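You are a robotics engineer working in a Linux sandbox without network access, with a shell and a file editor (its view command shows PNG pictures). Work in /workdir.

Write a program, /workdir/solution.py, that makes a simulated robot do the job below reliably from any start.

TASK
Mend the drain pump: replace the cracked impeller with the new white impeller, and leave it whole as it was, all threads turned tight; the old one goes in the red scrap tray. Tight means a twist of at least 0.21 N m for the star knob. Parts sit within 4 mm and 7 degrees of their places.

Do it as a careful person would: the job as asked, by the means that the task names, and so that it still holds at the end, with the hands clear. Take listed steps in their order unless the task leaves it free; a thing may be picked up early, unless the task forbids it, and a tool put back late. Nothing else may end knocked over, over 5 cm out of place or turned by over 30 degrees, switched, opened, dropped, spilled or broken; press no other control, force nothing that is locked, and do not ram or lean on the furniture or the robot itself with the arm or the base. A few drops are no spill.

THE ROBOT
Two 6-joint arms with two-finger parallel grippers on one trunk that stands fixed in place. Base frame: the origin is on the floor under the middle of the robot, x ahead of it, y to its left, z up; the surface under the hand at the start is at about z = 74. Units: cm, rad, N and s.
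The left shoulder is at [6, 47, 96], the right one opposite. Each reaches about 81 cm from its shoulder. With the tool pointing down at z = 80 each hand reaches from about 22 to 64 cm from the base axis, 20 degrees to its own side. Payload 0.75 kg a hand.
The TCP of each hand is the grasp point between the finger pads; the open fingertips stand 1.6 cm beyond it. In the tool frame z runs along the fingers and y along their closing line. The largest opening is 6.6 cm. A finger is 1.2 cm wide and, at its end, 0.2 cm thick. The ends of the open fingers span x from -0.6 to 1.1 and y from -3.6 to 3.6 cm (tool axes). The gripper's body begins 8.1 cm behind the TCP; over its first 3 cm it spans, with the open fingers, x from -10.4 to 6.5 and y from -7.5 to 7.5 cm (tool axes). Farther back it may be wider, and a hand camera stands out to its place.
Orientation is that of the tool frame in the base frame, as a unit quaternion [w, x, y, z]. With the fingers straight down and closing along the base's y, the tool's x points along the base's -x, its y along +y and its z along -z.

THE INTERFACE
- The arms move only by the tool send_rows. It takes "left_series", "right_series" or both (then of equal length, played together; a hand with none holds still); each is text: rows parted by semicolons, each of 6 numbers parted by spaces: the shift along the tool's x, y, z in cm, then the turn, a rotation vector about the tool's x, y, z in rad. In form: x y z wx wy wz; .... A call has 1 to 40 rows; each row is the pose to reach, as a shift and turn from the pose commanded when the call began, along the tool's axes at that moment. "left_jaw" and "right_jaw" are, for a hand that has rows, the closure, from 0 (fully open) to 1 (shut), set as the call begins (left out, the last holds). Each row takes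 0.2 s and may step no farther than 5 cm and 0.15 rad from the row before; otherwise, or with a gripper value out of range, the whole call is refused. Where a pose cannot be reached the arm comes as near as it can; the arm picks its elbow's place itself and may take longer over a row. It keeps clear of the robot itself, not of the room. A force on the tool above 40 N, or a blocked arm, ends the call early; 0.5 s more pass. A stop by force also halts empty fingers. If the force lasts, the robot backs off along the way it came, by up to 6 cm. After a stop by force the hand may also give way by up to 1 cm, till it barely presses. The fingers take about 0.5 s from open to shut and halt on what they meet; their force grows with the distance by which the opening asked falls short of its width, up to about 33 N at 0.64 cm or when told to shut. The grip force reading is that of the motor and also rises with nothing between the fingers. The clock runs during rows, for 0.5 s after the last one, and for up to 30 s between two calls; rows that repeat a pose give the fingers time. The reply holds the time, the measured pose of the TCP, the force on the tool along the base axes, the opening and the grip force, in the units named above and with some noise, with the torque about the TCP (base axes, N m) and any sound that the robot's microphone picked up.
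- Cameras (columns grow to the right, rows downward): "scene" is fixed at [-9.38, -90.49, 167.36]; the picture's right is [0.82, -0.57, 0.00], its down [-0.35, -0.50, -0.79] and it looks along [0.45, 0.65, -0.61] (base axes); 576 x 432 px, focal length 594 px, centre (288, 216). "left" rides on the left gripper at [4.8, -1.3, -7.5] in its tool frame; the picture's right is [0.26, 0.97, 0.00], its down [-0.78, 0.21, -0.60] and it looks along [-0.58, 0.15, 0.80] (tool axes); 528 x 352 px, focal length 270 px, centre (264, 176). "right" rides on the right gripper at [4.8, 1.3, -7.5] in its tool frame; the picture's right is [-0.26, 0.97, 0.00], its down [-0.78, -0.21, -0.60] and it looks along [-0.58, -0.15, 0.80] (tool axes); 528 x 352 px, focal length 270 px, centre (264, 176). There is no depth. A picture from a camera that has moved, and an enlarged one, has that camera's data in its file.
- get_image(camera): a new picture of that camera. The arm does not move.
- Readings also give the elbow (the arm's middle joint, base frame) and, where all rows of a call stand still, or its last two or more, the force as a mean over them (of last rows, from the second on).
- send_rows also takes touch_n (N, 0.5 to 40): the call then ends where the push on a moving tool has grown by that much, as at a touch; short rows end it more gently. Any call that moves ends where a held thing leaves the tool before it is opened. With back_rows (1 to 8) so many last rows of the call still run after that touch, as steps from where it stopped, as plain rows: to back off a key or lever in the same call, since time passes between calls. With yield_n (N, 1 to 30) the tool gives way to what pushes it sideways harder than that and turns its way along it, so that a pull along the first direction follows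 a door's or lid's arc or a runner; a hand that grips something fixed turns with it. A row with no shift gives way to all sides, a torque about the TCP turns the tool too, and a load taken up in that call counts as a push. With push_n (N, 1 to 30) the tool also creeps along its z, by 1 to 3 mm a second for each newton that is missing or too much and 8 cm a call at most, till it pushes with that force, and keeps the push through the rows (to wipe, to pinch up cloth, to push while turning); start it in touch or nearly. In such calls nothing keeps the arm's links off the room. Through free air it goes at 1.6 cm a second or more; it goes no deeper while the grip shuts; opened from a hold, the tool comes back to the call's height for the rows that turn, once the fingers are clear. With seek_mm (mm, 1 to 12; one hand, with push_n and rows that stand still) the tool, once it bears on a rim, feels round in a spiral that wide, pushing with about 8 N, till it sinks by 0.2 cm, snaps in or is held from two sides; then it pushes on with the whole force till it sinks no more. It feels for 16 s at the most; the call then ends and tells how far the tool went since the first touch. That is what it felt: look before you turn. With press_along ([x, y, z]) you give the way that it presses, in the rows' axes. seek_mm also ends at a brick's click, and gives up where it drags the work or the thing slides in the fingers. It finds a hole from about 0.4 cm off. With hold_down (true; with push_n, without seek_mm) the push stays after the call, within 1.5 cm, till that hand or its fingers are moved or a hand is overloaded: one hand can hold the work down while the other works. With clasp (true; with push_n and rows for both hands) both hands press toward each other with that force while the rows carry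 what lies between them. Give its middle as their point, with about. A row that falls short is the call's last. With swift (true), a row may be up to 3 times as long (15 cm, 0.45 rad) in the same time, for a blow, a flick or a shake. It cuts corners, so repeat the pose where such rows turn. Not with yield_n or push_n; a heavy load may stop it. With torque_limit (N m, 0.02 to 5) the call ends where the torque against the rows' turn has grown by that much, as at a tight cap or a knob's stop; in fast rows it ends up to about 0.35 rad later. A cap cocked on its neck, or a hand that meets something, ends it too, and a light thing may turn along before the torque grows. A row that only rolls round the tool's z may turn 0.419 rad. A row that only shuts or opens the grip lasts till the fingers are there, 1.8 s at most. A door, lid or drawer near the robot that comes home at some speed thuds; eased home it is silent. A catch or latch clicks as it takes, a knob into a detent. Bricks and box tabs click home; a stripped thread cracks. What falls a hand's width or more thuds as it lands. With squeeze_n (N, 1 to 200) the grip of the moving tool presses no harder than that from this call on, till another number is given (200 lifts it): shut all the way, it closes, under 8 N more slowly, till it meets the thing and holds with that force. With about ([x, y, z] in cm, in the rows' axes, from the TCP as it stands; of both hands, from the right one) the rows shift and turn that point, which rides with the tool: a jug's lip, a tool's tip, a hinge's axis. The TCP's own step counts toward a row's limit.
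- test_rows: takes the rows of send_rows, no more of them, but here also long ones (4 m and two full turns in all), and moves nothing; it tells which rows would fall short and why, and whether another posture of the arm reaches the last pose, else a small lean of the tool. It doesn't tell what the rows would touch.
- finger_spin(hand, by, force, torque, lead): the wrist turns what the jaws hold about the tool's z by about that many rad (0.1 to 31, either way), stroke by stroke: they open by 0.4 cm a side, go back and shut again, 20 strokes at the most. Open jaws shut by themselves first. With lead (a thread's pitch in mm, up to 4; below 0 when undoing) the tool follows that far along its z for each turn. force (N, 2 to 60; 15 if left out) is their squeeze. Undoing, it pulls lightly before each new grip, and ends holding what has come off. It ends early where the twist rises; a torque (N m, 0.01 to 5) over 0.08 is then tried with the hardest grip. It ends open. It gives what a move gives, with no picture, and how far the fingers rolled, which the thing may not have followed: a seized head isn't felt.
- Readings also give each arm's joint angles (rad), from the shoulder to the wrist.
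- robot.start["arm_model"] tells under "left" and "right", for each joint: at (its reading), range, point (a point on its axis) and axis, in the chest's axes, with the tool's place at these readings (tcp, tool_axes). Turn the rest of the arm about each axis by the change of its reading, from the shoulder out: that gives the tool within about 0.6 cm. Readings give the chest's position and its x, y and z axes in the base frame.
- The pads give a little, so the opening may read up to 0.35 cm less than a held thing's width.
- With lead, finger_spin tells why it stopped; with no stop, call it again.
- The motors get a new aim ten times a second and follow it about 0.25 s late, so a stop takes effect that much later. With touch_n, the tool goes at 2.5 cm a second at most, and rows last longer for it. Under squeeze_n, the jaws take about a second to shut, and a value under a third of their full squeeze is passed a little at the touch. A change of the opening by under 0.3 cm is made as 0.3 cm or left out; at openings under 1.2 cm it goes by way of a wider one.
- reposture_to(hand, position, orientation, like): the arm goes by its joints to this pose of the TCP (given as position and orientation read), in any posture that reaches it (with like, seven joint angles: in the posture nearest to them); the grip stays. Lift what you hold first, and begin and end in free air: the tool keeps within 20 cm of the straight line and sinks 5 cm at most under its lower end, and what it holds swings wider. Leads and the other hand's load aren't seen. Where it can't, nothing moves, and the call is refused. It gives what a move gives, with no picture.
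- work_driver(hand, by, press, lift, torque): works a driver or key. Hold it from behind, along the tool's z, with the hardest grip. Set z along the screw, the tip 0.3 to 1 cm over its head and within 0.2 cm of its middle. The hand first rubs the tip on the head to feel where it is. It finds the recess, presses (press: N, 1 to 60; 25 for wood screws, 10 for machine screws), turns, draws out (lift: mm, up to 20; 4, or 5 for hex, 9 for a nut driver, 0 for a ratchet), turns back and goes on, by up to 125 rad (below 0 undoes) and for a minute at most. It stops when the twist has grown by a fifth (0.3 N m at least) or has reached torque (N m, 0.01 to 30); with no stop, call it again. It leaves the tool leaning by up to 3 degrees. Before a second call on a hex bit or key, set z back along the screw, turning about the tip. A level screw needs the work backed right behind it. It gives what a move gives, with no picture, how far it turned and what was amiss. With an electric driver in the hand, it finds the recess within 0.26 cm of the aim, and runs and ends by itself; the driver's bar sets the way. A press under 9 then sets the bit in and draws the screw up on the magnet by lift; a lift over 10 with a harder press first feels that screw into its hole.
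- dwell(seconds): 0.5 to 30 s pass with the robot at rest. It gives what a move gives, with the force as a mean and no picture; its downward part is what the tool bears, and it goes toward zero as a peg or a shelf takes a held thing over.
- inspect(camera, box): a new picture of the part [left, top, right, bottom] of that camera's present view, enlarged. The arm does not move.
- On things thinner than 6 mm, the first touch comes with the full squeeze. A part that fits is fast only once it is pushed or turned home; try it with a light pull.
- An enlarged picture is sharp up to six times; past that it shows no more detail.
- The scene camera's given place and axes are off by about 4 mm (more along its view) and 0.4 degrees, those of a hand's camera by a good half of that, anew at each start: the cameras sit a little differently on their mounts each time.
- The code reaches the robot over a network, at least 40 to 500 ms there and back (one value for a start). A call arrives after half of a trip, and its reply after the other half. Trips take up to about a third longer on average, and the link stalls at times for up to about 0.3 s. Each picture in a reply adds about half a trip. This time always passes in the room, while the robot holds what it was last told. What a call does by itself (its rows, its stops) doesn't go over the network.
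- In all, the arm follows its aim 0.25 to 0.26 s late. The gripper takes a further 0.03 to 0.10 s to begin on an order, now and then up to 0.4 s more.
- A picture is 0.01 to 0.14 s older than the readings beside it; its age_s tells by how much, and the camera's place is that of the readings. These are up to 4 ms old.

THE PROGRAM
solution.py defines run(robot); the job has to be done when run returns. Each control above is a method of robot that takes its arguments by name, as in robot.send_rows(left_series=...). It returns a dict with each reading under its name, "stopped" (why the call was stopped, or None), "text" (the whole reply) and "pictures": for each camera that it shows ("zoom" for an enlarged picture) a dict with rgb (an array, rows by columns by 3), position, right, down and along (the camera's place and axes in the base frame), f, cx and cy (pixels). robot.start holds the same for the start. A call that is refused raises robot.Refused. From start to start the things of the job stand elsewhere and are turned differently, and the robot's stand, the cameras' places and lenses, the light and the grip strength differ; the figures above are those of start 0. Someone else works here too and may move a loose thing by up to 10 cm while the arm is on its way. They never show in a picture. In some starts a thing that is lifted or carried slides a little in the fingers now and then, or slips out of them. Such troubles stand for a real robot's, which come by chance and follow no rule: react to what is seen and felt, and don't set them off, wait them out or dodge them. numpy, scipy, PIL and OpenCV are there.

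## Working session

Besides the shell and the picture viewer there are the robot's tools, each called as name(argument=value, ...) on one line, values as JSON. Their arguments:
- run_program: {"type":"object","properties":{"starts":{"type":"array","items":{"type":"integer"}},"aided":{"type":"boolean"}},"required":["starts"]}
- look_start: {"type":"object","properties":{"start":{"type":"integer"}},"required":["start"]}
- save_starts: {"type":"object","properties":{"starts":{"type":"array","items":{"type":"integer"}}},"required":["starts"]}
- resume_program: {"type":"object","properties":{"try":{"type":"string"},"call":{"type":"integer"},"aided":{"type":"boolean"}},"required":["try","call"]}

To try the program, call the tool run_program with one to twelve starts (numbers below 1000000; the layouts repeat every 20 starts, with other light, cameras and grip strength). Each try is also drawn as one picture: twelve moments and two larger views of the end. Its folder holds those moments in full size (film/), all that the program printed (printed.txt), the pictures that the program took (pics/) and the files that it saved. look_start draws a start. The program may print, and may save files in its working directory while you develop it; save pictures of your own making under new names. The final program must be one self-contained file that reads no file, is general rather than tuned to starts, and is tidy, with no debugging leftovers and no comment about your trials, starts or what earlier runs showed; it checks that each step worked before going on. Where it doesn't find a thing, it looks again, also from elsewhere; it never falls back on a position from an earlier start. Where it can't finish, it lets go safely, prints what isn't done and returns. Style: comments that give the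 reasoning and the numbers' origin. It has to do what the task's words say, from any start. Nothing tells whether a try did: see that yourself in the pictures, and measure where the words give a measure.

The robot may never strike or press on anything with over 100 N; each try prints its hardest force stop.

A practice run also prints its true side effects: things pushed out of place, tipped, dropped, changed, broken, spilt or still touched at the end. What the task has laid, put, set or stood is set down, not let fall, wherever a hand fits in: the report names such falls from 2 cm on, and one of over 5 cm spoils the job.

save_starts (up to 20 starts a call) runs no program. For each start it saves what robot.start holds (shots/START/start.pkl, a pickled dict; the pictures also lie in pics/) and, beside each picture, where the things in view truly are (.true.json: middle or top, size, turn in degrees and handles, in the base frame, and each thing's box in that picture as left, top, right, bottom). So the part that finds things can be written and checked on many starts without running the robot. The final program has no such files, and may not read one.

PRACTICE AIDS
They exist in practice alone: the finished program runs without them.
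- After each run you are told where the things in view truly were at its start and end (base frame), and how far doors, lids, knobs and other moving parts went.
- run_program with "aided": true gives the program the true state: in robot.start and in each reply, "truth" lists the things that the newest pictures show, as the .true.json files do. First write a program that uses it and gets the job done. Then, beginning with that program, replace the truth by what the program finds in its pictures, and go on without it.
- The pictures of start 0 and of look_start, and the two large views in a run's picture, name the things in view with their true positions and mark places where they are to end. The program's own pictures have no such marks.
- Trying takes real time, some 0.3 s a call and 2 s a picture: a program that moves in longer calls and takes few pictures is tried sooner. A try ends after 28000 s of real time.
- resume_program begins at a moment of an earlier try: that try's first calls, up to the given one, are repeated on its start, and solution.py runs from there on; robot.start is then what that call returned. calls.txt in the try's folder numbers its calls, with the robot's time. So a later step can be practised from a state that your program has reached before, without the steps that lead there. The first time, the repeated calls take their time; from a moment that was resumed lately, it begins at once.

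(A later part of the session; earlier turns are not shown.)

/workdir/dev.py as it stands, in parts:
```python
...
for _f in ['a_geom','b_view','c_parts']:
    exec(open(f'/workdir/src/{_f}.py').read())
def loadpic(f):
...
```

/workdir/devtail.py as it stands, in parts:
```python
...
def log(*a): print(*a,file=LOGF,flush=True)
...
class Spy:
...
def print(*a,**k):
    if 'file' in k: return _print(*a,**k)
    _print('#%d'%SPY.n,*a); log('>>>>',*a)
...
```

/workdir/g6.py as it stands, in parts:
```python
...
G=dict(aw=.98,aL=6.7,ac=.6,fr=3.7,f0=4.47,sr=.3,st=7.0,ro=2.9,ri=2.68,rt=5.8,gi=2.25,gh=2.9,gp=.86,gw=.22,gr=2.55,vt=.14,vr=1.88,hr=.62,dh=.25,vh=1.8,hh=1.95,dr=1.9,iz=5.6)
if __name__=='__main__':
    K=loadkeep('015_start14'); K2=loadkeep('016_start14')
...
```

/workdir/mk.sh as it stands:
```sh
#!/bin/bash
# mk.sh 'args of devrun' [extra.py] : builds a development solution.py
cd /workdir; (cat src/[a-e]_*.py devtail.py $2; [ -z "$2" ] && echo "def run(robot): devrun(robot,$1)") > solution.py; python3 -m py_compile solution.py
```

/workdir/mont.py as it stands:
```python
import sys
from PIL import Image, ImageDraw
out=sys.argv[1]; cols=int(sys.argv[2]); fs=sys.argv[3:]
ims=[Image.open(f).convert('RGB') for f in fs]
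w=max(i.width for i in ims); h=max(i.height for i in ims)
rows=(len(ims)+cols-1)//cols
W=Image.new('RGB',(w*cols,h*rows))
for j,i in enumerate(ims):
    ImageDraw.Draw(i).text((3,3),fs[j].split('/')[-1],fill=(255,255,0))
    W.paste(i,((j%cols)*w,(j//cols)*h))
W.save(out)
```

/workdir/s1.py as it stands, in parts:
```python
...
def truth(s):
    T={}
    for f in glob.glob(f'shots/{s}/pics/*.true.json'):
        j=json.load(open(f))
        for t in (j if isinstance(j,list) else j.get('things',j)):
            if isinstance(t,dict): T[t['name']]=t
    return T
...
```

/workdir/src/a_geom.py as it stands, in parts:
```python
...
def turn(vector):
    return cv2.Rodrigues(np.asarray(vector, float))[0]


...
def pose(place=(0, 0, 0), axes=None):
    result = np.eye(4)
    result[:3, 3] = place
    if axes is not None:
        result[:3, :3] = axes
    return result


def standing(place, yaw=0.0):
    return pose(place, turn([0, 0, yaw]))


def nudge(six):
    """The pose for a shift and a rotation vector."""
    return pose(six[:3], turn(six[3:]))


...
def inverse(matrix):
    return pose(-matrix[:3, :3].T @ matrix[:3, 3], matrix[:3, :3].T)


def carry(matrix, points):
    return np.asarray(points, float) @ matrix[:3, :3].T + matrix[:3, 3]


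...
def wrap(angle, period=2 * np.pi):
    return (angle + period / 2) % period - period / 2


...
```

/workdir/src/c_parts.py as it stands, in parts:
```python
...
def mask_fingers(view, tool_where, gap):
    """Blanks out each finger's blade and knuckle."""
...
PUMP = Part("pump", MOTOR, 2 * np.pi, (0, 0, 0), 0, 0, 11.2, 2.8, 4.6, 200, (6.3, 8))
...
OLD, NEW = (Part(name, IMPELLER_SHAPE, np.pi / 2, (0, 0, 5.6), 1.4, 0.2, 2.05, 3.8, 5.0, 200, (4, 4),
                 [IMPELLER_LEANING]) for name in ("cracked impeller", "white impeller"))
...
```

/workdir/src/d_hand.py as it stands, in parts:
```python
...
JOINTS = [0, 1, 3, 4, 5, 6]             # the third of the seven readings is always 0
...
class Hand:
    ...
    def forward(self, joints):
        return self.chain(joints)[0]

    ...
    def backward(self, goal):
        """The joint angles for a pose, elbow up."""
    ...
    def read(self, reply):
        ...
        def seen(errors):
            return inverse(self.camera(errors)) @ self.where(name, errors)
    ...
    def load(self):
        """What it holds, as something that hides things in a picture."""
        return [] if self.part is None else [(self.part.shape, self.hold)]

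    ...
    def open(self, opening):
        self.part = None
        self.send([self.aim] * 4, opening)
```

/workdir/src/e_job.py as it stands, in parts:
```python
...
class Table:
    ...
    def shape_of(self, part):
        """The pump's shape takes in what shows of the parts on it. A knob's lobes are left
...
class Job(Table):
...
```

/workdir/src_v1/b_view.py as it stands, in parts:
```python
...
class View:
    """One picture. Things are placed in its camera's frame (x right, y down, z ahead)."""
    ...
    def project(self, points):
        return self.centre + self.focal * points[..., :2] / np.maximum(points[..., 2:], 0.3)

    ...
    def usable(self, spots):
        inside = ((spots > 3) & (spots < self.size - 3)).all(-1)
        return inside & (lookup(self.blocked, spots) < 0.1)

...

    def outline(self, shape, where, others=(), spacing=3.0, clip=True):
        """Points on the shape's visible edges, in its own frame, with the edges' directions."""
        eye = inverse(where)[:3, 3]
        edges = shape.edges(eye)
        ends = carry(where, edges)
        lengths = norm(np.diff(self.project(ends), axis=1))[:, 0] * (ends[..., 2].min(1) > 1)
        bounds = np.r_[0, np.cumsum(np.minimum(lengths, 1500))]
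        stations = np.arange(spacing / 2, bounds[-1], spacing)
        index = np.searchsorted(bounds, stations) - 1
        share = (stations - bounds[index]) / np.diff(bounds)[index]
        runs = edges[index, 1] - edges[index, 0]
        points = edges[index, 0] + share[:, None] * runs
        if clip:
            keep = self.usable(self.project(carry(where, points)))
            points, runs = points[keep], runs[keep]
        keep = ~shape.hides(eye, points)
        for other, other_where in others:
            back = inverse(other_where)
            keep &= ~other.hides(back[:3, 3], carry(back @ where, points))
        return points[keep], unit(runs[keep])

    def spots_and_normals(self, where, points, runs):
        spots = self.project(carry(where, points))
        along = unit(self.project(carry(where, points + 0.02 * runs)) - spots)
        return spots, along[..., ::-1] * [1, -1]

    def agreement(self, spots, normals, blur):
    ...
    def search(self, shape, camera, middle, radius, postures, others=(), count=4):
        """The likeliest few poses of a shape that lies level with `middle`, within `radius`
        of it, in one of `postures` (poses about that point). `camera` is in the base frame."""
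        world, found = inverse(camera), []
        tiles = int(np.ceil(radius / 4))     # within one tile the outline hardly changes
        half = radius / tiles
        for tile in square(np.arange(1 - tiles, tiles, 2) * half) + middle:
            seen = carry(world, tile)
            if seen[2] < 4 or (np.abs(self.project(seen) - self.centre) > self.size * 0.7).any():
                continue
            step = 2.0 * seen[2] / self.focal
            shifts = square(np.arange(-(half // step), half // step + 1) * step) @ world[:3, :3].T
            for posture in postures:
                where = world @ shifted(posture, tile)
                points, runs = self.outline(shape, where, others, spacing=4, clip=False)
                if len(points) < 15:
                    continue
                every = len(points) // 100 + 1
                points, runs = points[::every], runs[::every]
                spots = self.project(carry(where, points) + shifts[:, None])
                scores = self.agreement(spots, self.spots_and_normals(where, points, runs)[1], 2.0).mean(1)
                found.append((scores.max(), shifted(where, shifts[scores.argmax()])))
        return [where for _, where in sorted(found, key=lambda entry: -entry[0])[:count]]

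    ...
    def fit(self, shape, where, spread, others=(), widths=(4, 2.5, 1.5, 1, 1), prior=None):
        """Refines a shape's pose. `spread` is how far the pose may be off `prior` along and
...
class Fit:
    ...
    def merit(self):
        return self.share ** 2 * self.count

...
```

```bash
cd /workdir && echo "== 10"; grep -B4 -A4 "Setback in scrap\|Setback in fitting the white" runs/030_start10/log.txt | cut -c1-200; sed -n '/STEP 9/,$p' runs/030_start10/log.txt | cut -c1-230
```

```text
== 10
   #281 l obs pump True 0.89/597 [ 34.49 -14.82  74.  ] y-2.7 t0.0
      mounted cracked impeller True 0.94/217 [ 0.01 -0.01  0.01] y0.2 t0.3
   #285 r obs pump False 0.30/531 [ 34.6  -15.09  74.  ] y-3.0 t0.0
   FAIL see the pump isn't where it was share 0.30 531
>>>> Setback in scrapping the cracked impeller : the pump isn't where it was
     at scrap:1295 > pull_impeller:1270 > see:881
CKPT 6_1 285
      truth motor [34.3, -14.6, 77.5] y-92.0 t0 | guard [34.6, -30.6, 75.4] y-92.0 t0 | housing [27.3, -42.7, 77.3] y-89.0 t0 | impeller [53.0, -30.5, 75.8] y-90.0 t0 | knob [24.2, -1.7, 76.5] y22.0 t
=== STEP 6 scrapping the cracked impeller attempt 1 cpu 16
--
   #366 hold white impeller 0.82/310 [-0.03  0.01 -2.11] y0.1 t0.4
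   #369 hold white impeller 0.80/310 [-0.04  0.01 -2.09] y-0.0 t0.6
   #369 r obs pump False 0.47/504 [ 34.56 -15.06  74.  ] y3.0 t0.0
   FAIL see the pump isn't where it was share 0.47 504
>>>> Setback in fitting the white impeller : the pump isn't where it was
     at fit_impeller:1363 > lower_onto_pump:1344 > see:881
CKPT 7_1 369
      truth motor [34.3, -14.6, 77.5] y-92.0 t0 | guard [34.6, -30.6, 75.4] y-92.0 t0 | housing [27.3, -42.7, 77.3] y-89.0 t0 | impeller [34.2, -14.5, 85.0] y-87.0 t0 | knob [24.2, -1.7, 76.5] y22.0 t
=== STEP 7 fitting the white impeller attempt 1 cpu 30
=== STEP 9 fitting the housing attempt 0 cpu 42
   #456 spot housing [ 28.51 -43.16  74.  ] [(0.81, 342), (0.81, 342), (0.81, 342), (0.75, 328), (0.63, 329), (0.62, 328)] [ 28.34 -43.15  74.2 ] y0.1 t0.0
   #458 spot housing [ 28.34 -43.15  74.  ] [(0.8, 467), (0.75, 446), (0.65, 432), (0.64, 432), (0.59, 435), (0.56, 442)] [ 28.4  -43.12  74.14] y0.2 t0.4
   #458 r obs housing True 0.80/467 [ 28.4  -43.12  74.14] y0.2 t0.4
   #461 r obs housing True 0.78/519 [ 28.37 -43.15  74.08] y0.2 t0.3
   #464 settled [1.95 0.12 0.37] mm
   #465 r obs housing True 0.81/610 [ 28.33 -43.12  74.03] y0.3 t0.3
   #466 settled [-0.84  0.02  0.2 ] mm
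   #467 r shut t 1064.3 [ 28.18 -43.15  79.95] gap 2.72 F [-1.7  1.2  0.2] M [0.11, 0.05, 0.07] q6 0.264
   #468 hold housing 0.86/555 [ 0.12  0.03 -5.96] y0.1 t0.5
   #471 hold housing 0.60/548 [ 0.22  0.01 -6.22] y0.2 t1.1
   #471 r obs pump True 0.78/183 [ 34.52 -15.12  74.  ] y-2.9 t0.0
      over seat [-0.2  -0.01  3.99] y0.2 t1.3
   #472 settled [ 0.1  -0.66  0.64] mm
   #473 hold housing 0.58/547 [ 0.23  0.01 -6.22] y0.5 t1.2
   #473 r obs pump True 0.81/196 [ 34.52 -15.12  74.  ] y-2.9 t0.0
      over seat [ 0.08 -0.07  3.77] y0.4 t0.3
   #477 settled [-0.59 -0.8   0.71] mm
   #478 hold housing 0.58/548 [ 0.22  0.01 -6.22] y0.4 t1.1
   #478 r obs pump True 0.83/184 [ 34.52 -15.12  74.  ] y-2.9 t0.0
      over seat [-0.07 -0.16  2.16] y0.0 t0.5
   #479 settled [0.11 0.31 0.56] mm
   #480 hold housing 0.58/548 [ 0.22  0.   -6.22] y0.6 t1.1
   #480 r obs pump True 0.78/205 [ 34.52 -15.12  74.  ] y-2.9 t0.0
      over seat [0.   0.02 2.16] y0.1 t0.1
   #481 r push [-0. -0. -3.] goal [ 34.42 -15.12  85.52] t 1092.1 [ 35.5  -15.14  86.66] gap 2.66 F [ 2.4 -0.4 10.3] M [-0.08, -0.13, 0.06] q6 0.974
   #482 hold housing 0.56/590 [-0.96 -0.13 -5.65] y1.3 t15.0
   #482 r obs pump True 0.78/158 [ 34.52 -15.12  74.  ] y-2.9 t0.0
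      over seat [0.09 0.05 1.72] y0.2 t14.4
   #486 settled [ 1.11 -0.23 -0.06] mm
   #487 hold housing 0.58/587 [-1.02 -0.06 -5.61] y2.0 t15.6
   #487 r obs pump True 0.78/159 [ 34.52 -15.12  74.  ] y-2.9 t0.0
      over seat [0.03 0.05 2.13] y0.9 t1.1
   #488 r push [-0. -0. -3.] goal [ 34.   -15.08  84.98] t 1106.5 [ 34.13 -14.87  86.71] gap 2.66 F [-8.  -7.3 24. ] M [-0.59, 0.19, -0.01] q6 1.339
   #489 hold housing 0.60/586 [-1.1  -0.13 -5.6 ] y2.7 t16.6
   #489 r obs pump True 0.79/159 [ 34.52 -15.13  74.  ] y-2.9 t0.0
      over seat [0.16 0.25 1.75] y1.0 t0.2
   #493 settled [ 0.39 -0.26  0.2 ] mm
   #494 hold housing 0.58/588 [-1.07 -0.1  -5.61] y2.8 t16.1
   #494 r obs pump True 0.75/139 [ 34.52 -15.13  74.  ] y-3.0 t0.0
      over seat [0.08 0.   2.13] y0.0 t0.6
   #495 r push [-0. -0. -3.] goal [ 33.99 -15.09  84.98] t 1121.2 [ 34.33 -14.83  86.74] gap 2.68 F [-7.2 -8.  23. ] M [-0.36, 0.21, 0.02] q6 1.370
   #496 hold housing 0.60/585 [-1.16 -0.18 -5.6 ] y3.0 t17.4
   #496 r obs pump True 0.74/149 [ 34.52 -15.13  74.  ] y-3.0 t0.0
      over seat [0.36 0.28 1.72] y0.5 t0.3
   #499 settled [0.14 0.23 0.35] mm
   #500 hold housing 0.60/581 [-1.12 -0.15 -5.62] y4.5 t16.9
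   #500 r obs pump True 0.83/134 [ 34.52 -15.13  74.  ] y-3.0 t0.0
      over seat [0.03 0.08 2.12] y1.9 t0.6
   #501 r push [-0. -0. -3.] goal [ 33.97 -15.08  85.01] t 1134.1 [ 34.15 -14.9   86.74] gap 2.68 F [-6.9 -6.8 23.4] M [-0.8, 0.29, 0.02] q6 1.410
   #502 hold housing 0.59/583 [-1.2  -0.22 -5.61] y4.1 t18.0
   #502 r obs pump True 0.77/137 [ 34.51 -15.13  74.  ] y-3.0 t0.0
      over seat [0.23 0.21 1.73] y0.2 t0.3
   #506 settled [-0.54 -1.13  0.14] mm
   #507 hold housing 0.59/579 [-1.16 -0.18 -5.63] y5.5 t17.3
   #507 r obs pump True 0.81/122 [ 34.51 -15.13  74.  ] y-3.1 t0.0
      over seat [ 0.02 -0.06  2.15] y1.5 t0.6
   #508 r push [-0. -0. -3.] goal [ 33.96 -15.07  85.02] t 1148.8 [ 34.21 -14.83  86.72] gap 2.68 F [-6.  -6.7 24.1] M [-0.83, 0.23, -0.09] q6 1.445
   #509 hold housing 0.59/574 [-1.25 -0.25 -5.6 ] y6.2 t18.5
   #509 r obs pump True 0.78/132 [ 34.51 -15.13  74.  ] y-3.1 t0.0
      over seat [0.3  0.27 1.73] y1.1 t0.3
   #513 settled [0.27 0.07 0.66] mm
   #514 hold housing 0.71/554 [-1.17 -0.2  -5.62] y10.5 t17.5
   #514 r obs pump True 0.91/107 [ 34.51 -15.13  74.  ] y-3.1 t0.0
      over seat [0.13 0.05 2.18] y4.5 t1.4
   #515 r push [-0. -0. -3.] goal [ 33.97 -15.03  85.02] t 1163.4 [ 34.06 -14.39  86.13] gap 2.83 F [-2.1  1.2 15.1] M [-0.59, 0.08, 0.14] q6 1.538
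   FAIL see_hold the housing doesn't show in the fingers share 0.27 581
>>>> Setback in fitting the housing : the housing doesn't show in the fingers
     at put_on:1389 > lower_onto_pump:1352 > see:878 > see_hold:914
CKPT 9_1 516
      truth motor [34.3, -14.6, 77.5] y-92.0 t0 | housing [33.1, -14.1, 83.4] y-90.0 t9 | impeller [34.3, -14.6, 80.6] y-2.0 t0 | knob [24.2, -1.7, 76.5] y22.0 t0 | knob [24.7, -27.9, 76.5] y22.0 t0 | impeller [50.1, 20.2, 75.4] y
=== STEP 9 fitting the housing attempt 1 cpu 53
   #524 hold housing 0.78/536 [-1.01 -0.12 -5.8 ] y16.5 t13.9
   #525 r push [-0. -0. -2.] goal [ 28.2  -42.99  79.77] t 1181.8 [ 28.26 -43.03  79.87] gap 2.61 F [-1.8  1.2  6.4] M [-0.26, 0.15, -0.1] q6 1.105
   #529 r obs housing True 0.81/458 [ 28.65 -43.17  74.  ] y-1.5 t0.1
   #532 r obs pump True 0.77/795 [ 34.52 -15.11  74.  ] y-3.2 t0.0
--- recovered ['white impeller', 'lint guard']
   #534 spot housing [ 28.65 -43.17  74.  ] [(0.83, 338), (0.83, 338), (0.83, 337), (0.76, 330), (0.63, 327), (0.6, 326)] [ 28.51 -43.1   74.18] y-1.4 t0.5
   #536 spot housing [ 28.52 -43.13  74.  ] [(0.8, 465), (0.74, 448), (0.63, 442), (0.61, 445), (0.61, 444), (0.61, 438)] [ 28.53 -43.17  74.09] y-1.6 t0.8
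   #536 r obs housing True 0.80/466 [ 28.53 -43.17  74.09] y-1.6 t0.8
   #539 r obs housing True 0.69/547 [ 28.51 -43.19  74.04] y-1.5 t0.7
   #541 settled [-0.02  0.53 -0.51] mm
   #542 r obs housing True 0.70/639 [ 28.52 -43.23  74.04] y-1.5 t0.6
   #545 settled [-1.82 -0.32  0.04] mm
   #546 r shut t 1232.2 [ 28.45 -43.28  79.98] gap 2.72 F [-0.1  0.6 -0.5] M [0.02, -0.07, -0.03] q6 -2.868
   #547 hold housing 0.75/573 [ 0.01 -0.02 -5.94] y179.9 t0.5
   !!#548 send_rows {} stopped in row 11 (right hand): the held thing left the tool; the commanded pose is now the measured one
>>>> Setback in fitting the housing : the housing slipped out of the fingers
     at put_on:1389 > lower_onto_pump:1343 > travel:1021 > move:748 > send:710
CKPT 9_2 549
      truth motor [34.3, -14.6, 77.5] y-92.0 t0 | housing [28.6, -44.2, 77.3] y-75.0 t0 | impeller [34.3, -14.6, 80.6] y-2.0 t0 | knob [24.2, -1.7, 76.5] y22.0 t0 | knob [24.7, -27.9, 76.5] y22.0 t0 | impeller [50.1, 20.2, 75.4] y
=== STEP 9 fitting the housing attempt 2 cpu 57
   #556 r obs pump True 0.76/801 [ 34.51 -15.13  74.  ] y-3.2 t0.0
--- recovered ['white impeller', 'lint guard']
   #558 spot housing [ 28.34 -43.33  74.  ] [(0.81, 327), (0.76, 317), (0.66, 317), (0.64, 316), (0.62, 318), (0.59, 316)] [ 29.57 -44.11  74.22] y13.5 t0.6
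   #560 spot housing [ 29.58 -44.14  74.  ] [(0.8, 456), (0.74, 437), (0.62, 441), (0.62, 439), (0.59, 461), (0.58, 448)] [ 29.66 -44.22  74.09] y13.4 t0.6
   #560 r obs housing True 0.79/455 [ 29.66 -44.22  74.09] y13.4 t0.6
   #563 r obs housing True 0.79/520 [ 29.66 -44.24  74.08] y13.4 t0.6
   #564 settled [-0.32 -0.25 -0.47] mm
   #565 r obs housing True 0.80/598 [ 29.65 -44.3   74.05] y13.5 t0.5
   #566 settled [ 0.14 -0.08  0.36] mm
   #567 r shut t 1274.6 [ 29.65 -44.35  79.98] gap 2.72 F [-0.6  0.3  0.3] M [-0.01, -0.05, -0.01] q6 -0.037
   #568 hold housing 0.82/555 [-0.06  0.05 -5.97] y-0.4 t0.7
   !!#569 send_rows {} stopped in row 11 (right hand): the held thing left the tool; the commanded pose is now the measured one
>>>> Setback in fitting the housing : the housing slipped out of the fingers
     at put_on:1389 > lower_onto_pump:1343 > travel:1021 > move:748 > send:710
CKPT 9_3 570
      truth motor [34.3, -14.6, 77.5] y-92.0 t0 | housing [33.9, -42.7, 77.3] y-76.0 t0 | impeller [34.3, -14.6, 80.6] y-2.0 t0 | knob [24.2, -1.7, 76.5] y22.0 t0 | knob [24.7, -27.9, 76.5] y22.0 t0 | impeller [50.1, 20.2, 75.4] y
>>>> GIVING UP
```

```bash
cd /workdir && python3 mont.py m0.png 3 runs/030_start5/d0294* runs/030_start5/d0315* runs/030_start10/d0285* runs/030_start10/d0369* runs/030_start10/d0465* runs/030_start10/d0471* runs/030_start10/d0480* runs/030_start10/d0482* runs/030_start8/d0222*; ls runs/030_start5/pics | sed -n '1,8p'; ls shots | head -30 | tr '\n' ' '
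```

```text
000_left.json
000_left.png
000_right.json
000_right.png
000_scene.json
000_scene.png
006_right.json
006_right.png
0 1 10 11 12 13 14 15 16 17 18 19 2 3 4 5 6 7 8 9 
```

View /workdir/m0.png

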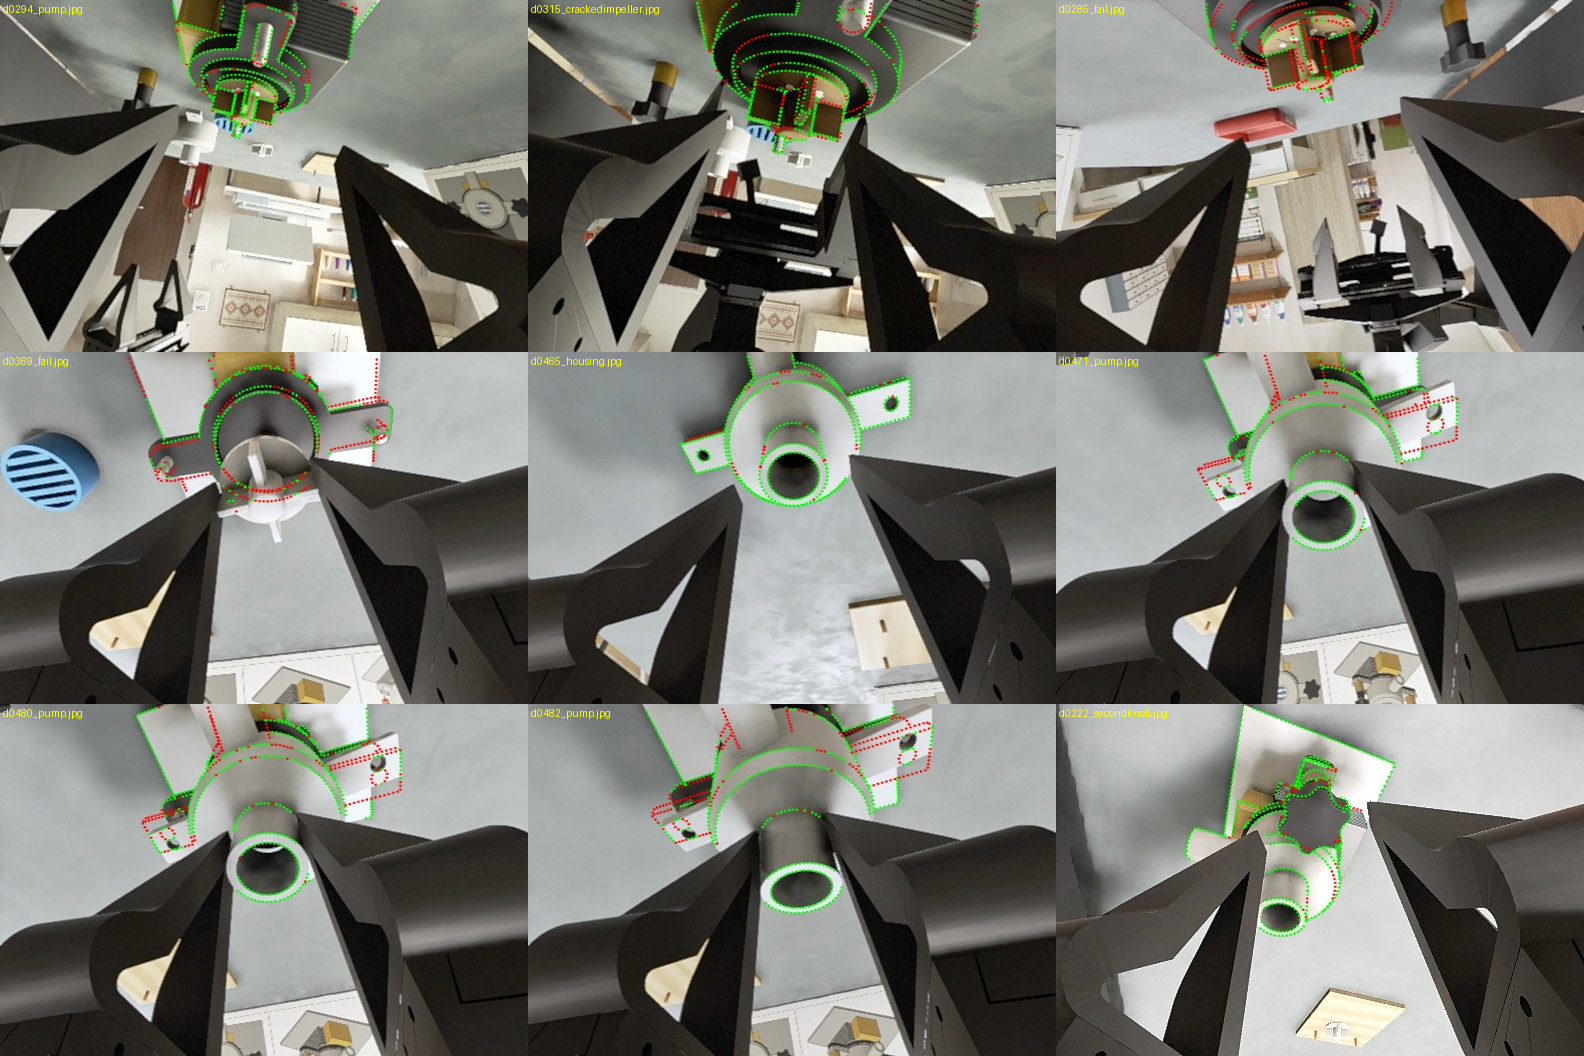

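```bash
cd /workdir && cat > exp12.py <<'EOF'
def run(robot):
    robot=Spy(robot)
    for s in ('left','right'): print(robot.start.get(s+'_position'),robot.start.get(s+'_force'),robot.start.get(s+'_finger_gap'),robot.start.get(s+'_joint angles'))
    robot.get_image(camera='left'); robot.get_image(camera='right')
    robot.inspect(camera='left',box=[130,20,400,200]); robot.inspect(camera='right',box=[130,20,400,200])
    robot.get_image(camera='scene')
EOF
./mk.sh x exp12.py
```

```text
(no output)
```

resume_program(try="030_start5", call=318, aided=true)

```text
start 5: the program ran to its end; ended at 805 s after 5 calls; force stops 0; side effects: dp motor is still touched; picture: runs/031_start5/film.png
truly, at the start (base frame, cm): pump motor middle [49.0, -19.0, 77.5], turned -90.0 degrees; pump housing middle [47.6, -19.0, 82.6], turned -90.0 degrees; white impeller middle [39.6, -45.7, 75.0], turned -74.0 degrees; star knob middle [49.0, -13.3, 82.5], turned -90.0 degrees; star knob middle [49.0, -24.7, 82.5], turned -90.0 degrees; scrap top [53.0, 6.0, 74.4], turned -90.0 degrees; red scrap tray middle [53.0, 6.0, 75.2], turned -90.0 degrees; spares board middle [56.0, -48.0, 75.1], turned -82.0 degrees
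truly, at the end (base frame, cm): pump motor middle [34.1, -13.8, 77.5], turned -91.0 degrees; lint guard middle [33.7, -29.8, 75.4], turned -91.0 degrees; pump housing middle [26.5, -41.7, 77.3], turned -90.0 degrees; white impeller middle [39.6, -45.7, 75.0], turned -74.0 degrees; star knob middle [24.3, -0.9, 76.5], turned 24.0 degrees; star knob middle [23.8, -26.7, 76.5], turned 23.0 degrees; cracked impeller middle [34.1, -13.8, 80.6], turned -91.0 degrees; red scrap tray middle [53.0, 6.0, 75.2], turned -90.0 degrees; spares board middle [56.0, -48.0, 75.1], turned -82.0 degrees; drain pump leaflet middle [76.1, -17.2, 87.3], turned -89.0 degrees
#0 [34.7, -15.09, 81.57] [-0.7, 0.7, 3.6] 4.88 [1.026, 0.986, 0.0, 1.002, 0.778, 0.572, -1.079]
#0 [34.79, -15.43, 81.42] [-0.2, -3.0, 26.1] 6.4 [0.483, 0.492, 0.0, 2.208, 1.738, 0.836, -2.674]
```

```bash
cd /workdir && ls runs/031_start5/pics | tail -12; python3 mont.py m0.png 2 $(ls runs/031_start5/pics/*.png | tail -5 | head -4)
```

```text
368_left.json
368_left.png
369_right.json
369_right.png
370_zoom.json
370_zoom.png
371_zoom.json
371_zoom.png
372_scene.json
372_scene.png
```

View /workdir/m0.png

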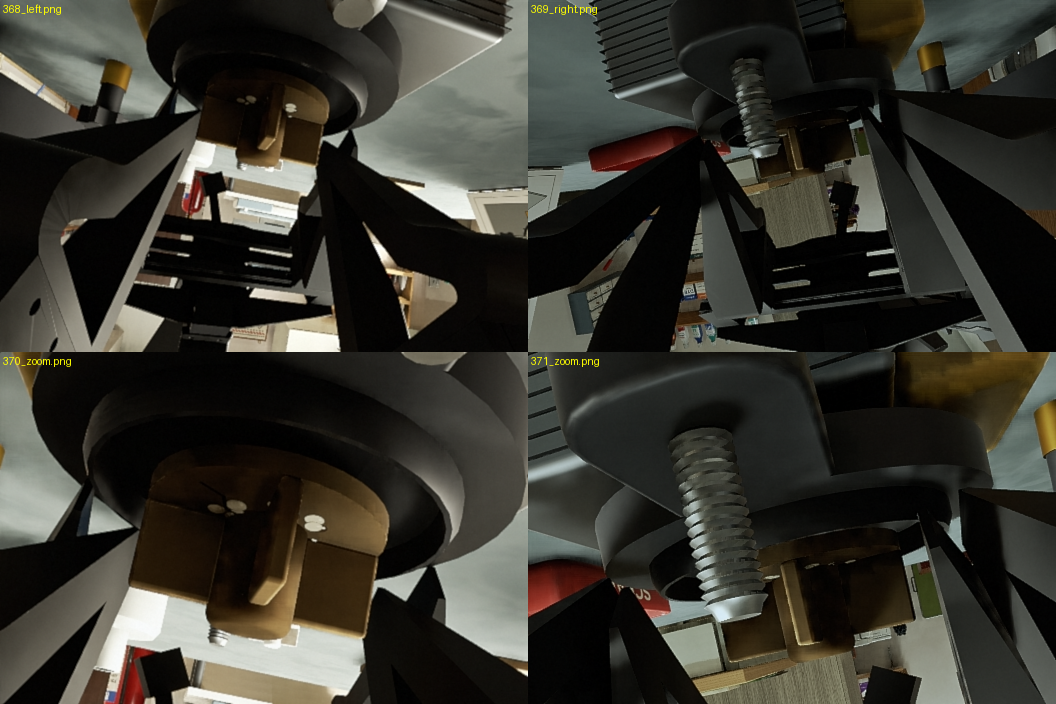

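```bash
cd /workdir && cat > o1.py <<'EOF'
import sys,re,glob,pickle,json
from PIL import Image
for _f in ['a_geom','b_view','c_parts','d_hand','e_job']: exec(open(f'/workdir/src/{_f}.py').read())
np.set_printoptions(precision=2,suppress=True,linewidth=200)
def loadpic(f):
    j=json.load(open(f.replace('.png','.json'))); j['rgb']=np.array(Image.open(f).convert('RGB')); return j
class R: pass
def picfiles(run):
    calls=[l.split() for l in open(f'runs/{run}/calls.txt')]
    n=[int(c[0]) for c in calls if c and c[0].isdigit() and c[-1] in('get_image','inspect')]
    fs=sorted(f for f in glob.glob(f'runs/{run}/pics/*.png') if not f.split('/')[-1].startswith('000'))
    return dict(zip(n,sorted(fs,key=lambda f:int(f.split('/')[-1].split('_')[0]))))
def fake(run):
    r=R(); r.start=pickle.load(open('shots/%d/start.pkl'%(int(run.split('start')[1])),'rb')); return r
if __name__=='__main__':
    run=sys.argv[1]; r=fake(run); job=Job(r); P=picfiles(run); L=open(f'runs/{run}/log.txt').read().split('\n')
    step=0; truth=None; rows=[]
    for i,l in enumerate(L):
        m=re.match(r'=== STEP (\d+)',l)
        if m: step=int(m[1])
        m=re.search(r'truth motor \[([-\d.]+), ([-\d.]+), [\d.]+\] y([-\d.]+)',l)
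        if m: truth=standing([float(m[1]),float(m[2]),74],np.radians(float(m[3])+90))
        m=re.match(r'\s+#(\d+) (\w) obs pump',l)
        if not m or step not in(5,6,7,8): continue
        H=job.right if m[2]=='r' else job.left; n=int(m[1]); v=View(loadpic(P[n]))
        job.mounted={OLD:OLD.seat} if step==6 else {}
        sh=job.shape_of(PUMP)
        mount=inverse(H.forward(np.array(r.start[H.side+'_joint angles'])[JOINTS]))@View(r.start['pictures'][H.side]).given
        tool=v.given@inverse(mount); q=H.backward(tool)
        cam=tool@inverse(H.seat); mask_fingers(v,H.seat,6.0)
        best=None
        for dy in (-0.1,0,0.1):
            for s in v.search(sh,cam,truth[:3,3],4,[pose(axes=turn([0,0,dy])@truth[:3,:3])],count=1):
                for k in range(5):
                    s2=s if k==0 else s@pose([0,0,5])@nudge(np.r_[0,0,np.random.randn()*0.6,np.random.randn(3)*0.04])@pose([0,0,-5])
                    f=v.fit(sh,s2,[2,2,2,.1,.1,.1],widths=(8,6,4,2.5,1.5,1,1))
                    if best is None or f.merit()>best.merit(): best=f
        tt=truth@inverse(best.where)@H.seat; H0=H.joints; H.joints=q; q2=H.backward(tt); H.joints=H0
        print(n,m[2],'step',step,'%.2f/%d'%(best.share,best.count),'q',np.r_[q[:5],wrap(q[5])],'off deg',np.degrees(q2-q),'g in tool',tool[2,:3],flush=True)
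EOF
export OMP_NUM_THREADS=1 OPENBLAS_NUM_THREADS=1; (python3 o1.py 030_start10 > /tmp/a10.txt 2>&1 &  python3 o1.py 030_start5 > /tmp/a5.txt 2>&1; wait); cat /tmp/a10.txt; echo; cat /tmp/a5.txt
```

```text
250 r step 5 0.73/592 q [0.85 0.35 1.68 0.04 1.1  0.98] off deg [ 0.58  0.63 -0.84 -2.29  0.95 -5.46] g in tool [ 0.03  0.03 -1.  ]
254 r step 5 0.66/673 q [0.84 0.42 1.72 0.05 0.99 0.98] off deg [ 0.54  0.41 -0.5  -2.27  0.6  -5.54] g in tool [ 0.03  0.03 -1.  ]
260 r step 5 0.65/712 q [0.84 0.46 1.73 0.04 0.94 0.97] off deg [ 0.65  0.32 -0.28 -2.48  0.31 -5.31] g in tool [ 0.02  0.03 -1.  ]
274 l step 6 0.87/624 q [ 1.15  0.71  1.04 -0.06  0.96  0.14] off deg [ 0.63 -0.38  0.47 -0.42 -0.97  3.75] g in tool [-0.43 -0.   -0.91]
276 l step 6 0.89/638 q [ 1.34  0.78  1.05 -0.55  0.97  0.15] off deg [ 0.63 -0.21  0.29 -0.15 -0.64  3.37] g in tool [-0.33  0.46 -0.82]
278 l step 6 0.86/787 q [1.   0.81 0.95 0.34 1.01 0.07] off deg [ 0.61 -0.7   1.06 -0.36 -1.48  3.51] g in tool [-0.3  -0.35 -0.89]
280 l step 6 0.90/599 q [ 0.94  0.66  1.45  0.93  0.55 -1.37] off deg [ 0.59 -0.77  1.48  0.87 -2.16  2.15] g in tool [-0.71  0.03 -0.71]
281 l step 6 0.90/597 q [ 0.94  0.66  1.45  0.92  0.55 -1.37] off deg [ 0.61 -0.78  1.4   0.52 -2.1   2.49] g in tool [-0.71  0.03 -0.71]
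Traceback (most recent call last):
  File "/workdir/o1.py", line 38, in <module>
    tt=truth@inverse(best.where)@H.seat; H0=H.joints; H.joints=q; q2=H.backward(tt); H.joints=H0
                     ^^^^^^^^^^
AttributeError: 'NoneType' object has no attribute 'where'

263 r step 5 0.67/581 q [0.86 0.4  1.62 0.   1.16 0.78] off deg [ 0.34 -0.56  0.75  0.   -1.64  5.28] g in tool [ 0.03 -0.03 -1.  ]
267 r step 5 0.68/683 q [0.86 0.45 1.67 0.   1.05 0.79] off deg [ 0.34 -0.64  0.96  0.07 -1.93  5.18] g in tool [ 0.02 -0.02 -1.  ]
274 r step 5 0.59/728 q [0.86 0.49 1.68 0.   1.   0.79] off deg [-0.42  0.31 -0.53  1.82  0.04  4.54] g in tool [ 0.02 -0.02 -1.  ]
288 l step 6 0.82/667 q [ 1.15  0.63  1.16 -0.05  0.92  0.13] off deg [ 0.57 -3.15  2.48 -0.71  1.15 -0.02] g in tool [-0.42 -0.   -0.91]
290 l step 6 0.56/706 q [ 1.33  0.81  1.07 -0.53  0.9   0.17] off deg [ 0.34 -3.04  3.18  0.99 -0.15 -0.93] g in tool [-0.36  0.43 -0.83]
292 l step 6 0.78/793 q [0.99 0.84 0.95 0.37 0.97 0.09] off deg [ 0.08 -3.62  3.72 -0.78  0.43 -0.26] g in tool [-0.3  -0.38 -0.88]
294 l step 6 0.77/647 q [ 0.94  0.7   1.42  0.97  0.54 -1.36] off deg [-0.47 -3.22  3.1  -3.22  1.04  0.89] g in tool [-0.72 -0.   -0.7 ]
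295 l step 6 0.77/650 q [ 0.94  0.7   1.42  0.97  0.54 -1.36] off deg [-0.48 -3.26  3.22 -2.97  0.95  0.55] g in tool [-0.72 -0.   -0.7 ]
Traceback (most recent call last):
  File "/workdir/o1.py", line 38, in <module>
    tt=truth@inverse(best.where)@H.seat; H0=H.joints; H.joints=q; q2=H.backward(tt); H.joints=H0
                     ^^^^^^^^^^
AttributeError: 'NoneType' object has no attribute 'where'
```

```bash
cd /workdir && python3 - <<'EOF'
p='src/b_view.py'; s=open(p).read()
s=s.replace('''            seen = carry(world, tile)
            if seen[2] < 4 or (np.abs(self.project(seen) - self.centre) > self.size * 0.7).any():
                continue
            step = 2.0 * seen[2] / self.focal
''','''            seen = carry(world, tile)
            if tiles > 1 and (np.abs(self.project(seen) - self.centre) > self.size * 0.7).any():
                continue
            step = 2.0 * max(seen[2], 10) / self.focal
''')
s=s.replace('''                points, runs = self.outline(shape, where, others, spacing=4, clip=False)
''','''                points, runs = self.outline(shape, where, others, spacing=4, margin=30)
''')
s=s.replace('''spacing=3.0, clip=True):
        """Points on the shape's visible edges, in its own frame, with the edges' directions."""''','''spacing=3.0, margin=0):
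        """Points on the shape's visible edges, in its own frame, with the edges' directions.
        With a margin, also those behind the fingers or that many pixels outside the picture."""''')
s=s.replace('''        if clip:
            keep = self.usable(self.project(carry(where, points)))
            points, runs = points[keep], runs[keep]
''','''        spots = self.project(carry(where, points))
        keep = (np.abs(spots - self.centre) < self.size / 2 + margin).all(1) if margin else self.usable(spots)
        points, runs = points[keep], runs[keep]
''')
open(p,'w').write(s)
EOF
export OMP_NUM_THREADS=1 OPENBLAS_NUM_THREADS=1; (python3 o1.py 030_start10 > /tmp/a10.txt 2>&1 &  python3 o1.py 030_start5 > /tmp/a5.txt 2>&1; wait); cat /tmp/a10.txt; echo; cat /tmp/a5.txt
```

```text
250 r step 5 0.72/592 q [0.85 0.35 1.68 0.04 1.1  0.98] off deg [ 0.58  0.64 -0.85 -2.29  0.97 -5.46] g in tool [ 0.03  0.03 -1.  ]
254 r step 5 0.66/673 q [0.84 0.42 1.72 0.05 0.99 0.98] off deg [ 0.55  0.39 -0.49 -2.27  0.6  -5.56] g in tool [ 0.03  0.03 -1.  ]
260 r step 5 0.65/712 q [0.84 0.46 1.73 0.04 0.94 0.97] off deg [ 0.65  0.32 -0.28 -2.48  0.31 -5.31] g in tool [ 0.02  0.03 -1.  ]
274 l step 6 0.87/623 q [ 1.15  0.71  1.04 -0.06  0.96  0.14] off deg [ 0.63 -0.38  0.47 -0.41 -0.97  3.73] g in tool [-0.43 -0.   -0.91]
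276 l step 6 0.88/640 q [ 1.34  0.78  1.05 -0.55  0.97  0.15] off deg [ 0.62 -0.24  0.34 -0.17 -0.7   3.37] g in tool [-0.33  0.46 -0.82]
278 l step 6 0.86/787 q [1.   0.81 0.95 0.34 1.01 0.07] off deg [ 0.61 -0.7   1.06 -0.36 -1.48  3.51] g in tool [-0.3  -0.35 -0.89]
280 l step 6 0.90/598 q [ 0.94  0.66  1.45  0.93  0.55 -1.37] off deg [ 0.59 -0.77  1.45  0.79 -2.14  2.23] g in tool [-0.71  0.03 -0.71]
281 l step 6 0.89/596 q [ 0.94  0.66  1.45  0.92  0.55 -1.37] off deg [ 0.61 -0.78  1.42  0.59 -2.11  2.42] g in tool [-0.71  0.03 -0.71]
285 r step 6 0.76/530 q [ 0.47  0.36  2.26  1.71  0.79 -2.42] off deg [ 0.65  0.36 -0.69 -3.2   0.59 -4.97] g in tool [-0.83  0.07 -0.56]
293 r step 6 0.86/754 q [0.86 0.23 1.73 0.05 1.18 0.11] off deg [ 0.71  0.88 -1.23 -2.45  1.33 -5.32] g in tool [ 0.01  0.04 -1.  ]
296 l step 6 0.86/571 q [ 1.15  0.68  1.05 -0.06  0.97  0.1 ] off deg [ 0.65 -0.41  0.58 -0.5  -1.06  3.82] g in tool [-0.43  0.02 -0.9 ]
298 l step 6 0.89/647 q [ 1.34  0.79  1.03 -0.54  0.98  0.13] off deg [ 0.6  -0.19  0.27 -0.12 -0.65  3.33] g in tool [-0.32  0.46 -0.83]
300 l step 6 0.83/811 q [1.   0.82 0.95 0.34 1.02 0.07] off deg [ 0.57 -0.65  0.99 -0.32 -1.4   3.47] g in tool [-0.28 -0.35 -0.89]
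302 l step 6 0.85/627 q [ 0.94  0.66  1.46  0.93  0.55 -1.37] off deg [ 0.66 -0.59  0.68 -1.16 -1.58  4.3 ] g in tool [-0.7   0.02 -0.71]
303 l step 6 0.85/624 q [ 0.94  0.66  1.46  0.93  0.55 -1.37] off deg [ 0.67 -0.6   0.64 -1.34 -1.54  4.49] g in tool [-0.7   0.02 -0.71]
307 r step 6 0.78/565 q [ 0.46  0.36  2.26  1.7   0.79 -2.42] off deg [ 0.54  0.45 -0.74 -3.32  0.85 -5.02] g in tool [-0.82  0.08 -0.56]
311 r step 6 0.76/692 q [ 0.44  0.43  2.2   1.61  0.85 -2.42] off deg [ 0.89  0.09 -0.73 -3.47  0.09 -4.14] g in tool [-0.82  0.08 -0.56]
318 l step 6 0.86/616 q [ 0.97  0.77  1.25  0.84  0.62 -1.27] off deg [ 0.58 -0.88  1.78  0.86 -2.36  2.01] g in tool [-0.71  0.02 -0.71]
322 l step 6 0.85/695 q [ 0.99  0.87  1.14  0.81  0.62 -1.23] off deg [ 0.61 -0.92  1.9   0.67 -2.53  2.11] g in tool [-0.7   0.02 -0.71]
369 r step 7 0.65/631 q [0.84 0.39 1.71 0.04 1.03 0.88] off deg [ 0.86  0.06  0.08 -2.87 -0.13 -5.  ] g in tool [ 0.02  0.03 -1.  ]
386 r step 7 0.88/557 q [0.86 0.22 1.74 0.04 1.18 0.1 ] off deg [ 0.67  0.94 -1.36 -2.34  1.41 -5.37] g in tool [ 0.    0.04 -1.  ]
402 r step 7 0.69/654 q [ 0.84  0.38  1.73  0.04  1.   -2.16] off deg [ 0.83  0.69 -0.98 -2.51  1.21 -5.21] g in tool [-0.01 -0.05 -1.  ]
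405 r step 7 0.68/659 q [ 0.84  0.4   1.74  0.04  0.99 -2.17] off deg [ 0.86  0.73 -1.01 -2.62  1.24 -5.16] g in tool [-0.02 -0.04 -1.  ]
410 r step 7 0.72/677 q [ 0.84  0.43  1.75  0.04  0.94 -2.16] off deg [ 0.87  0.65 -0.99 -2.66  1.28 -5.08] g in tool [-0.02 -0.04 -1.  ]
412 r step 7 0.75/705 q [ 0.84  0.46  1.77  0.03  0.89 -2.15] off deg [ 0.71  0.7  -1.08 -2.28  1.4  -5.23] g in tool [-0.01 -0.04 -1.  ]
416 r step 7 0.76/709 q [ 0.84  0.46  1.77  0.03  0.88 -2.15] off deg [ 0.72  0.67 -1.05 -2.28  1.38 -5.23] g in tool [-0.   -0.04 -1.  ]
420 r step 7 0.87/652 q [ 0.84  0.37  1.74  0.03  0.99 -2.16] off deg [ 0.97  0.69 -0.98 -2.77  1.19 -5.01] g in tool [-0.   -0.05 -1.  ]
438 r step 8 0.71/649 q [0.84 0.38 1.73 0.04 1.03 0.98] off deg [ 1.21 -0.05  0.24 -3.52 -0.25 -4.24] g in tool [ 0.02  0.02 -1.  ]
441 r step 8 0.71/678 q [0.84 0.42 1.74 0.04 0.97 0.98] off deg [ 0.62  0.3  -0.28 -2.43  0.32 -5.43] g in tool [ 0.01  0.03 -1.  ]
444 r step 8 0.65/713 q [0.84 0.45 1.75 0.04 0.93 0.98] off deg [ 0.76  0.37 -0.36 -2.69  0.35 -5.09] g in tool [ 0.02  0.03 -1.  ]
447 r step 8 0.65/710 q [0.85 0.45 1.75 0.04 0.93 0.99] off deg [ 0.8   0.32 -0.3  -2.86  0.29 -4.98] g in tool [ 0.02  0.03 -1.  ]
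449 r step 8 0.62/742 q [0.85 0.46 1.76 0.04 0.9  0.99] off deg [ 0.57  0.36 -0.41 -2.35  0.5  -5.55] g in tool [ 0.02  0.03 -1.  ]
453 r step 8 0.72/653 q [0.84 0.38 1.72 0.04 1.03 0.99] off deg [ 0.54  0.54 -0.78 -2.17  0.89 -5.62] g in tool [ 0.02  0.03 -1.  ]

263 r step 5 0.67/583 q [0.86 0.4  1.62 0.   1.16 0.78] off deg [ 0.34 -0.56  0.75 -0.   -1.64  5.29] g in tool [ 0.03 -0.03 -1.  ]
267 r step 5 0.68/683 q [0.86 0.45 1.67 0.   1.05 0.79] off deg [ 0.34 -0.64  0.96  0.07 -1.93  5.18] g in tool [ 0.02 -0.02 -1.  ]
274 r step 5 0.63/730 q [0.86 0.49 1.68 0.   1.   0.79] off deg [ 0.64 -0.95  1.49 -0.56 -2.58  5.73] g in tool [ 0.02 -0.02 -1.  ]
288 l step 6 0.82/667 q [ 1.15  0.63  1.16 -0.05  0.92  0.13] off deg [ 0.56 -3.15  2.49 -0.68  1.13 -0.05] g in tool [-0.42 -0.   -0.91]
290 l step 6 0.82/689 q [ 1.33  0.81  1.07 -0.53  0.9   0.17] off deg [ 1.13 -3.7   4.32 -1.1   0.06  0.78] g in tool [-0.36  0.43 -0.83]
292 l step 6 0.77/796 q [0.99 0.84 0.95 0.37 0.97 0.09] off deg [ 0.02 -3.68  3.94 -0.53  0.22 -0.58] g in tool [-0.3  -0.38 -0.88]
294 l step 6 0.76/653 q [ 0.94  0.7   1.42  0.97  0.54 -1.36] off deg [-0.47 -3.21  3.08 -3.23  1.06  0.93] g in tool [-0.72 -0.   -0.7 ]
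295 l step 6 0.78/646 q [ 0.94  0.7   1.42  0.97  0.54 -1.36] off deg [-0.59 -3.38  3.88 -1.26  0.5  -1.28] g in tool [-0.72 -0.   -0.7 ]
299 r step 6 0.73/602 q [ 0.5   0.4   2.21  1.64  0.84 -2.57] off deg [-1.14  1.3  -3.22 -9.55  2.61  7.45] g in tool [-0.83 -0.06 -0.55]
303 r step 6 0.75/693 q [ 0.49  0.43  2.22  1.7   0.83 -2.62] off deg [ 0.73 -0.98  1.43  0.5  -2.47  4.71] g in tool [-0.84 -0.07 -0.54]
311 l step 6 0.75/640 q [ 0.99  0.78  1.27  0.84  0.53 -1.16] off deg [-0.56 -3.78  5.5   1.95 -0.57 -4.5 ] g in tool [-0.72 -0.02 -0.7 ]
315 l step 6 0.37/872 q [ 1.01  0.89  1.14  0.8   0.57 -1.13] off deg [ 0.95 -1.09  1.78 -1.3  -2.27  5.11] g in tool [-0.71 -0.02 -0.71]
328 r step 6 0.89/746 q [ 0.88  0.24  1.69  0.01  1.25 -0.08] off deg [ 0.55 -0.46  0.51 -0.19 -1.51  5.5 ] g in tool [ 0.03  0.01 -1.  ]
331 l step 6 0.82/695 q [ 1.16  0.67  1.13 -0.05  0.9   0.14] off deg [ 0.58 -3.32  2.88 -0.79  0.91  0.05] g in tool [-0.42 -0.01 -0.91]
333 l step 6 0.81/687 q [ 1.32  0.83  1.02 -0.53  0.94  0.18] off deg [ 1.2  -3.68  4.25 -1.07  0.26  0.82] g in tool [-0.36  0.43 -0.83]
335 l step 6 0.78/783 q [0.99 0.85 0.92 0.37 0.99 0.1 ] off deg [ 0.09 -3.73  3.94 -0.75  0.32 -0.28] g in tool [-0.29 -0.38 -0.88]
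337 l step 6 0.76/623 q [ 0.93  0.69  1.43  0.96  0.55 -1.36] off deg [-0.68 -3.47  4.41  0.12  0.11 -2.72] g in tool [-0.72  0.   -0.7 ]
338 l step 6 0.77/628 q [ 0.93  0.69  1.43  0.96  0.55 -1.36] off deg [-0.57 -3.24  3.33 -2.41  0.93  0.14] g in tool [-0.72  0.   -0.7 ]
342 r step 6 0.82/553 q [ 0.5   0.39  2.22  1.65  0.83 -2.56] off deg [ 0.75 -1.06  1.79  1.34 -2.52  3.87] g in tool [-0.83 -0.06 -0.55]
346 r step 6 0.76/692 q [ 0.49  0.43  2.22  1.69  0.83 -2.61] off deg [ 0.79 -0.93  1.43  0.55 -2.49  4.72] g in tool [-0.83 -0.07 -0.55]
354 l step 6 0.69/630 q [ 0.99  0.79  1.26  0.84  0.54 -1.17] off deg [-0.93 -3.59  5.3   2.99  0.22 -5.84] g in tool [-0.72 -0.01 -0.7 ]
356 l step 6 0.34/819 q [ 1.02  0.88  1.15  0.78  0.54 -1.08] off deg [ 1.46 -1.61  4.09  2.88 -5.95 -2.22] g in tool [-0.71 -0.02 -0.71]
369 r step 6 0.89/743 q [ 0.87  0.24  1.69  0.01  1.26 -0.07] off deg [ 0.56 -0.51  0.58 -0.2  -1.58  5.44] g in tool [ 0.04  0.01 -1.  ]
372 l step 6 0.82/708 q [ 1.16  0.69  1.11 -0.05  0.91  0.14] off deg [ 0.54 -3.32  2.86 -0.68  0.96  0.02] g in tool [-0.42 -0.02 -0.91]
374 l step 6 0.83/675 q [ 1.32  0.8   1.04 -0.53  0.93  0.19] off deg [ 1.24 -3.59  4.05 -1.13  0.37  0.86] g in tool [-0.36  0.43 -0.83]
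376 l step 6 0.78/814 q [0.99 0.85 0.94 0.37 0.99 0.1 ] off deg [ 0.06 -3.6   3.72 -0.78  0.45 -0.22] g in tool [-0.29 -0.38 -0.88]
378 l step 6 0.79/608 q [ 0.93  0.69  1.41  0.96  0.55 -1.36] off deg [-0.73 -3.51  4.74  1.03 -0.07 -3.56] g in tool [-0.72 -0.   -0.69]
379 l step 6 0.79/610 q [ 0.93  0.69  1.41  0.96  0.55 -1.36] off deg [-0.74 -3.51  4.75  1.12 -0.07 -3.68] g in tool [-0.72 -0.   -0.69]
383 r step 6 0.81/580 q [ 0.49  0.4   2.21  1.64  0.84 -2.56] off deg [ 0.63 -0.88  1.55  0.83 -2.2   4.04] g in tool [-0.83 -0.06 -0.55]
385 r step 6 0.76/710 q [ 0.49  0.43  2.22  1.69  0.83 -2.61] off deg [ 0.74 -0.98  1.39  0.3  -2.47  4.89] g in tool [-0.83 -0.06 -0.55]
392 l step 6 0.77/675 q [ 0.99  0.78  1.27  0.83  0.54 -1.16] off deg [-0.45 -3.76  5.1   0.41 -0.34 -2.65] g in tool [-0.71 -0.01 -0.71]
396 l step 6 0.32/756 q [ 1.01  0.88  1.14  0.82  0.56 -1.15] off deg [  0.88  -3.25   9.62  17.21 -10.36 -16.  ] g in tool [-0.72 -0.01 -0.69]
```

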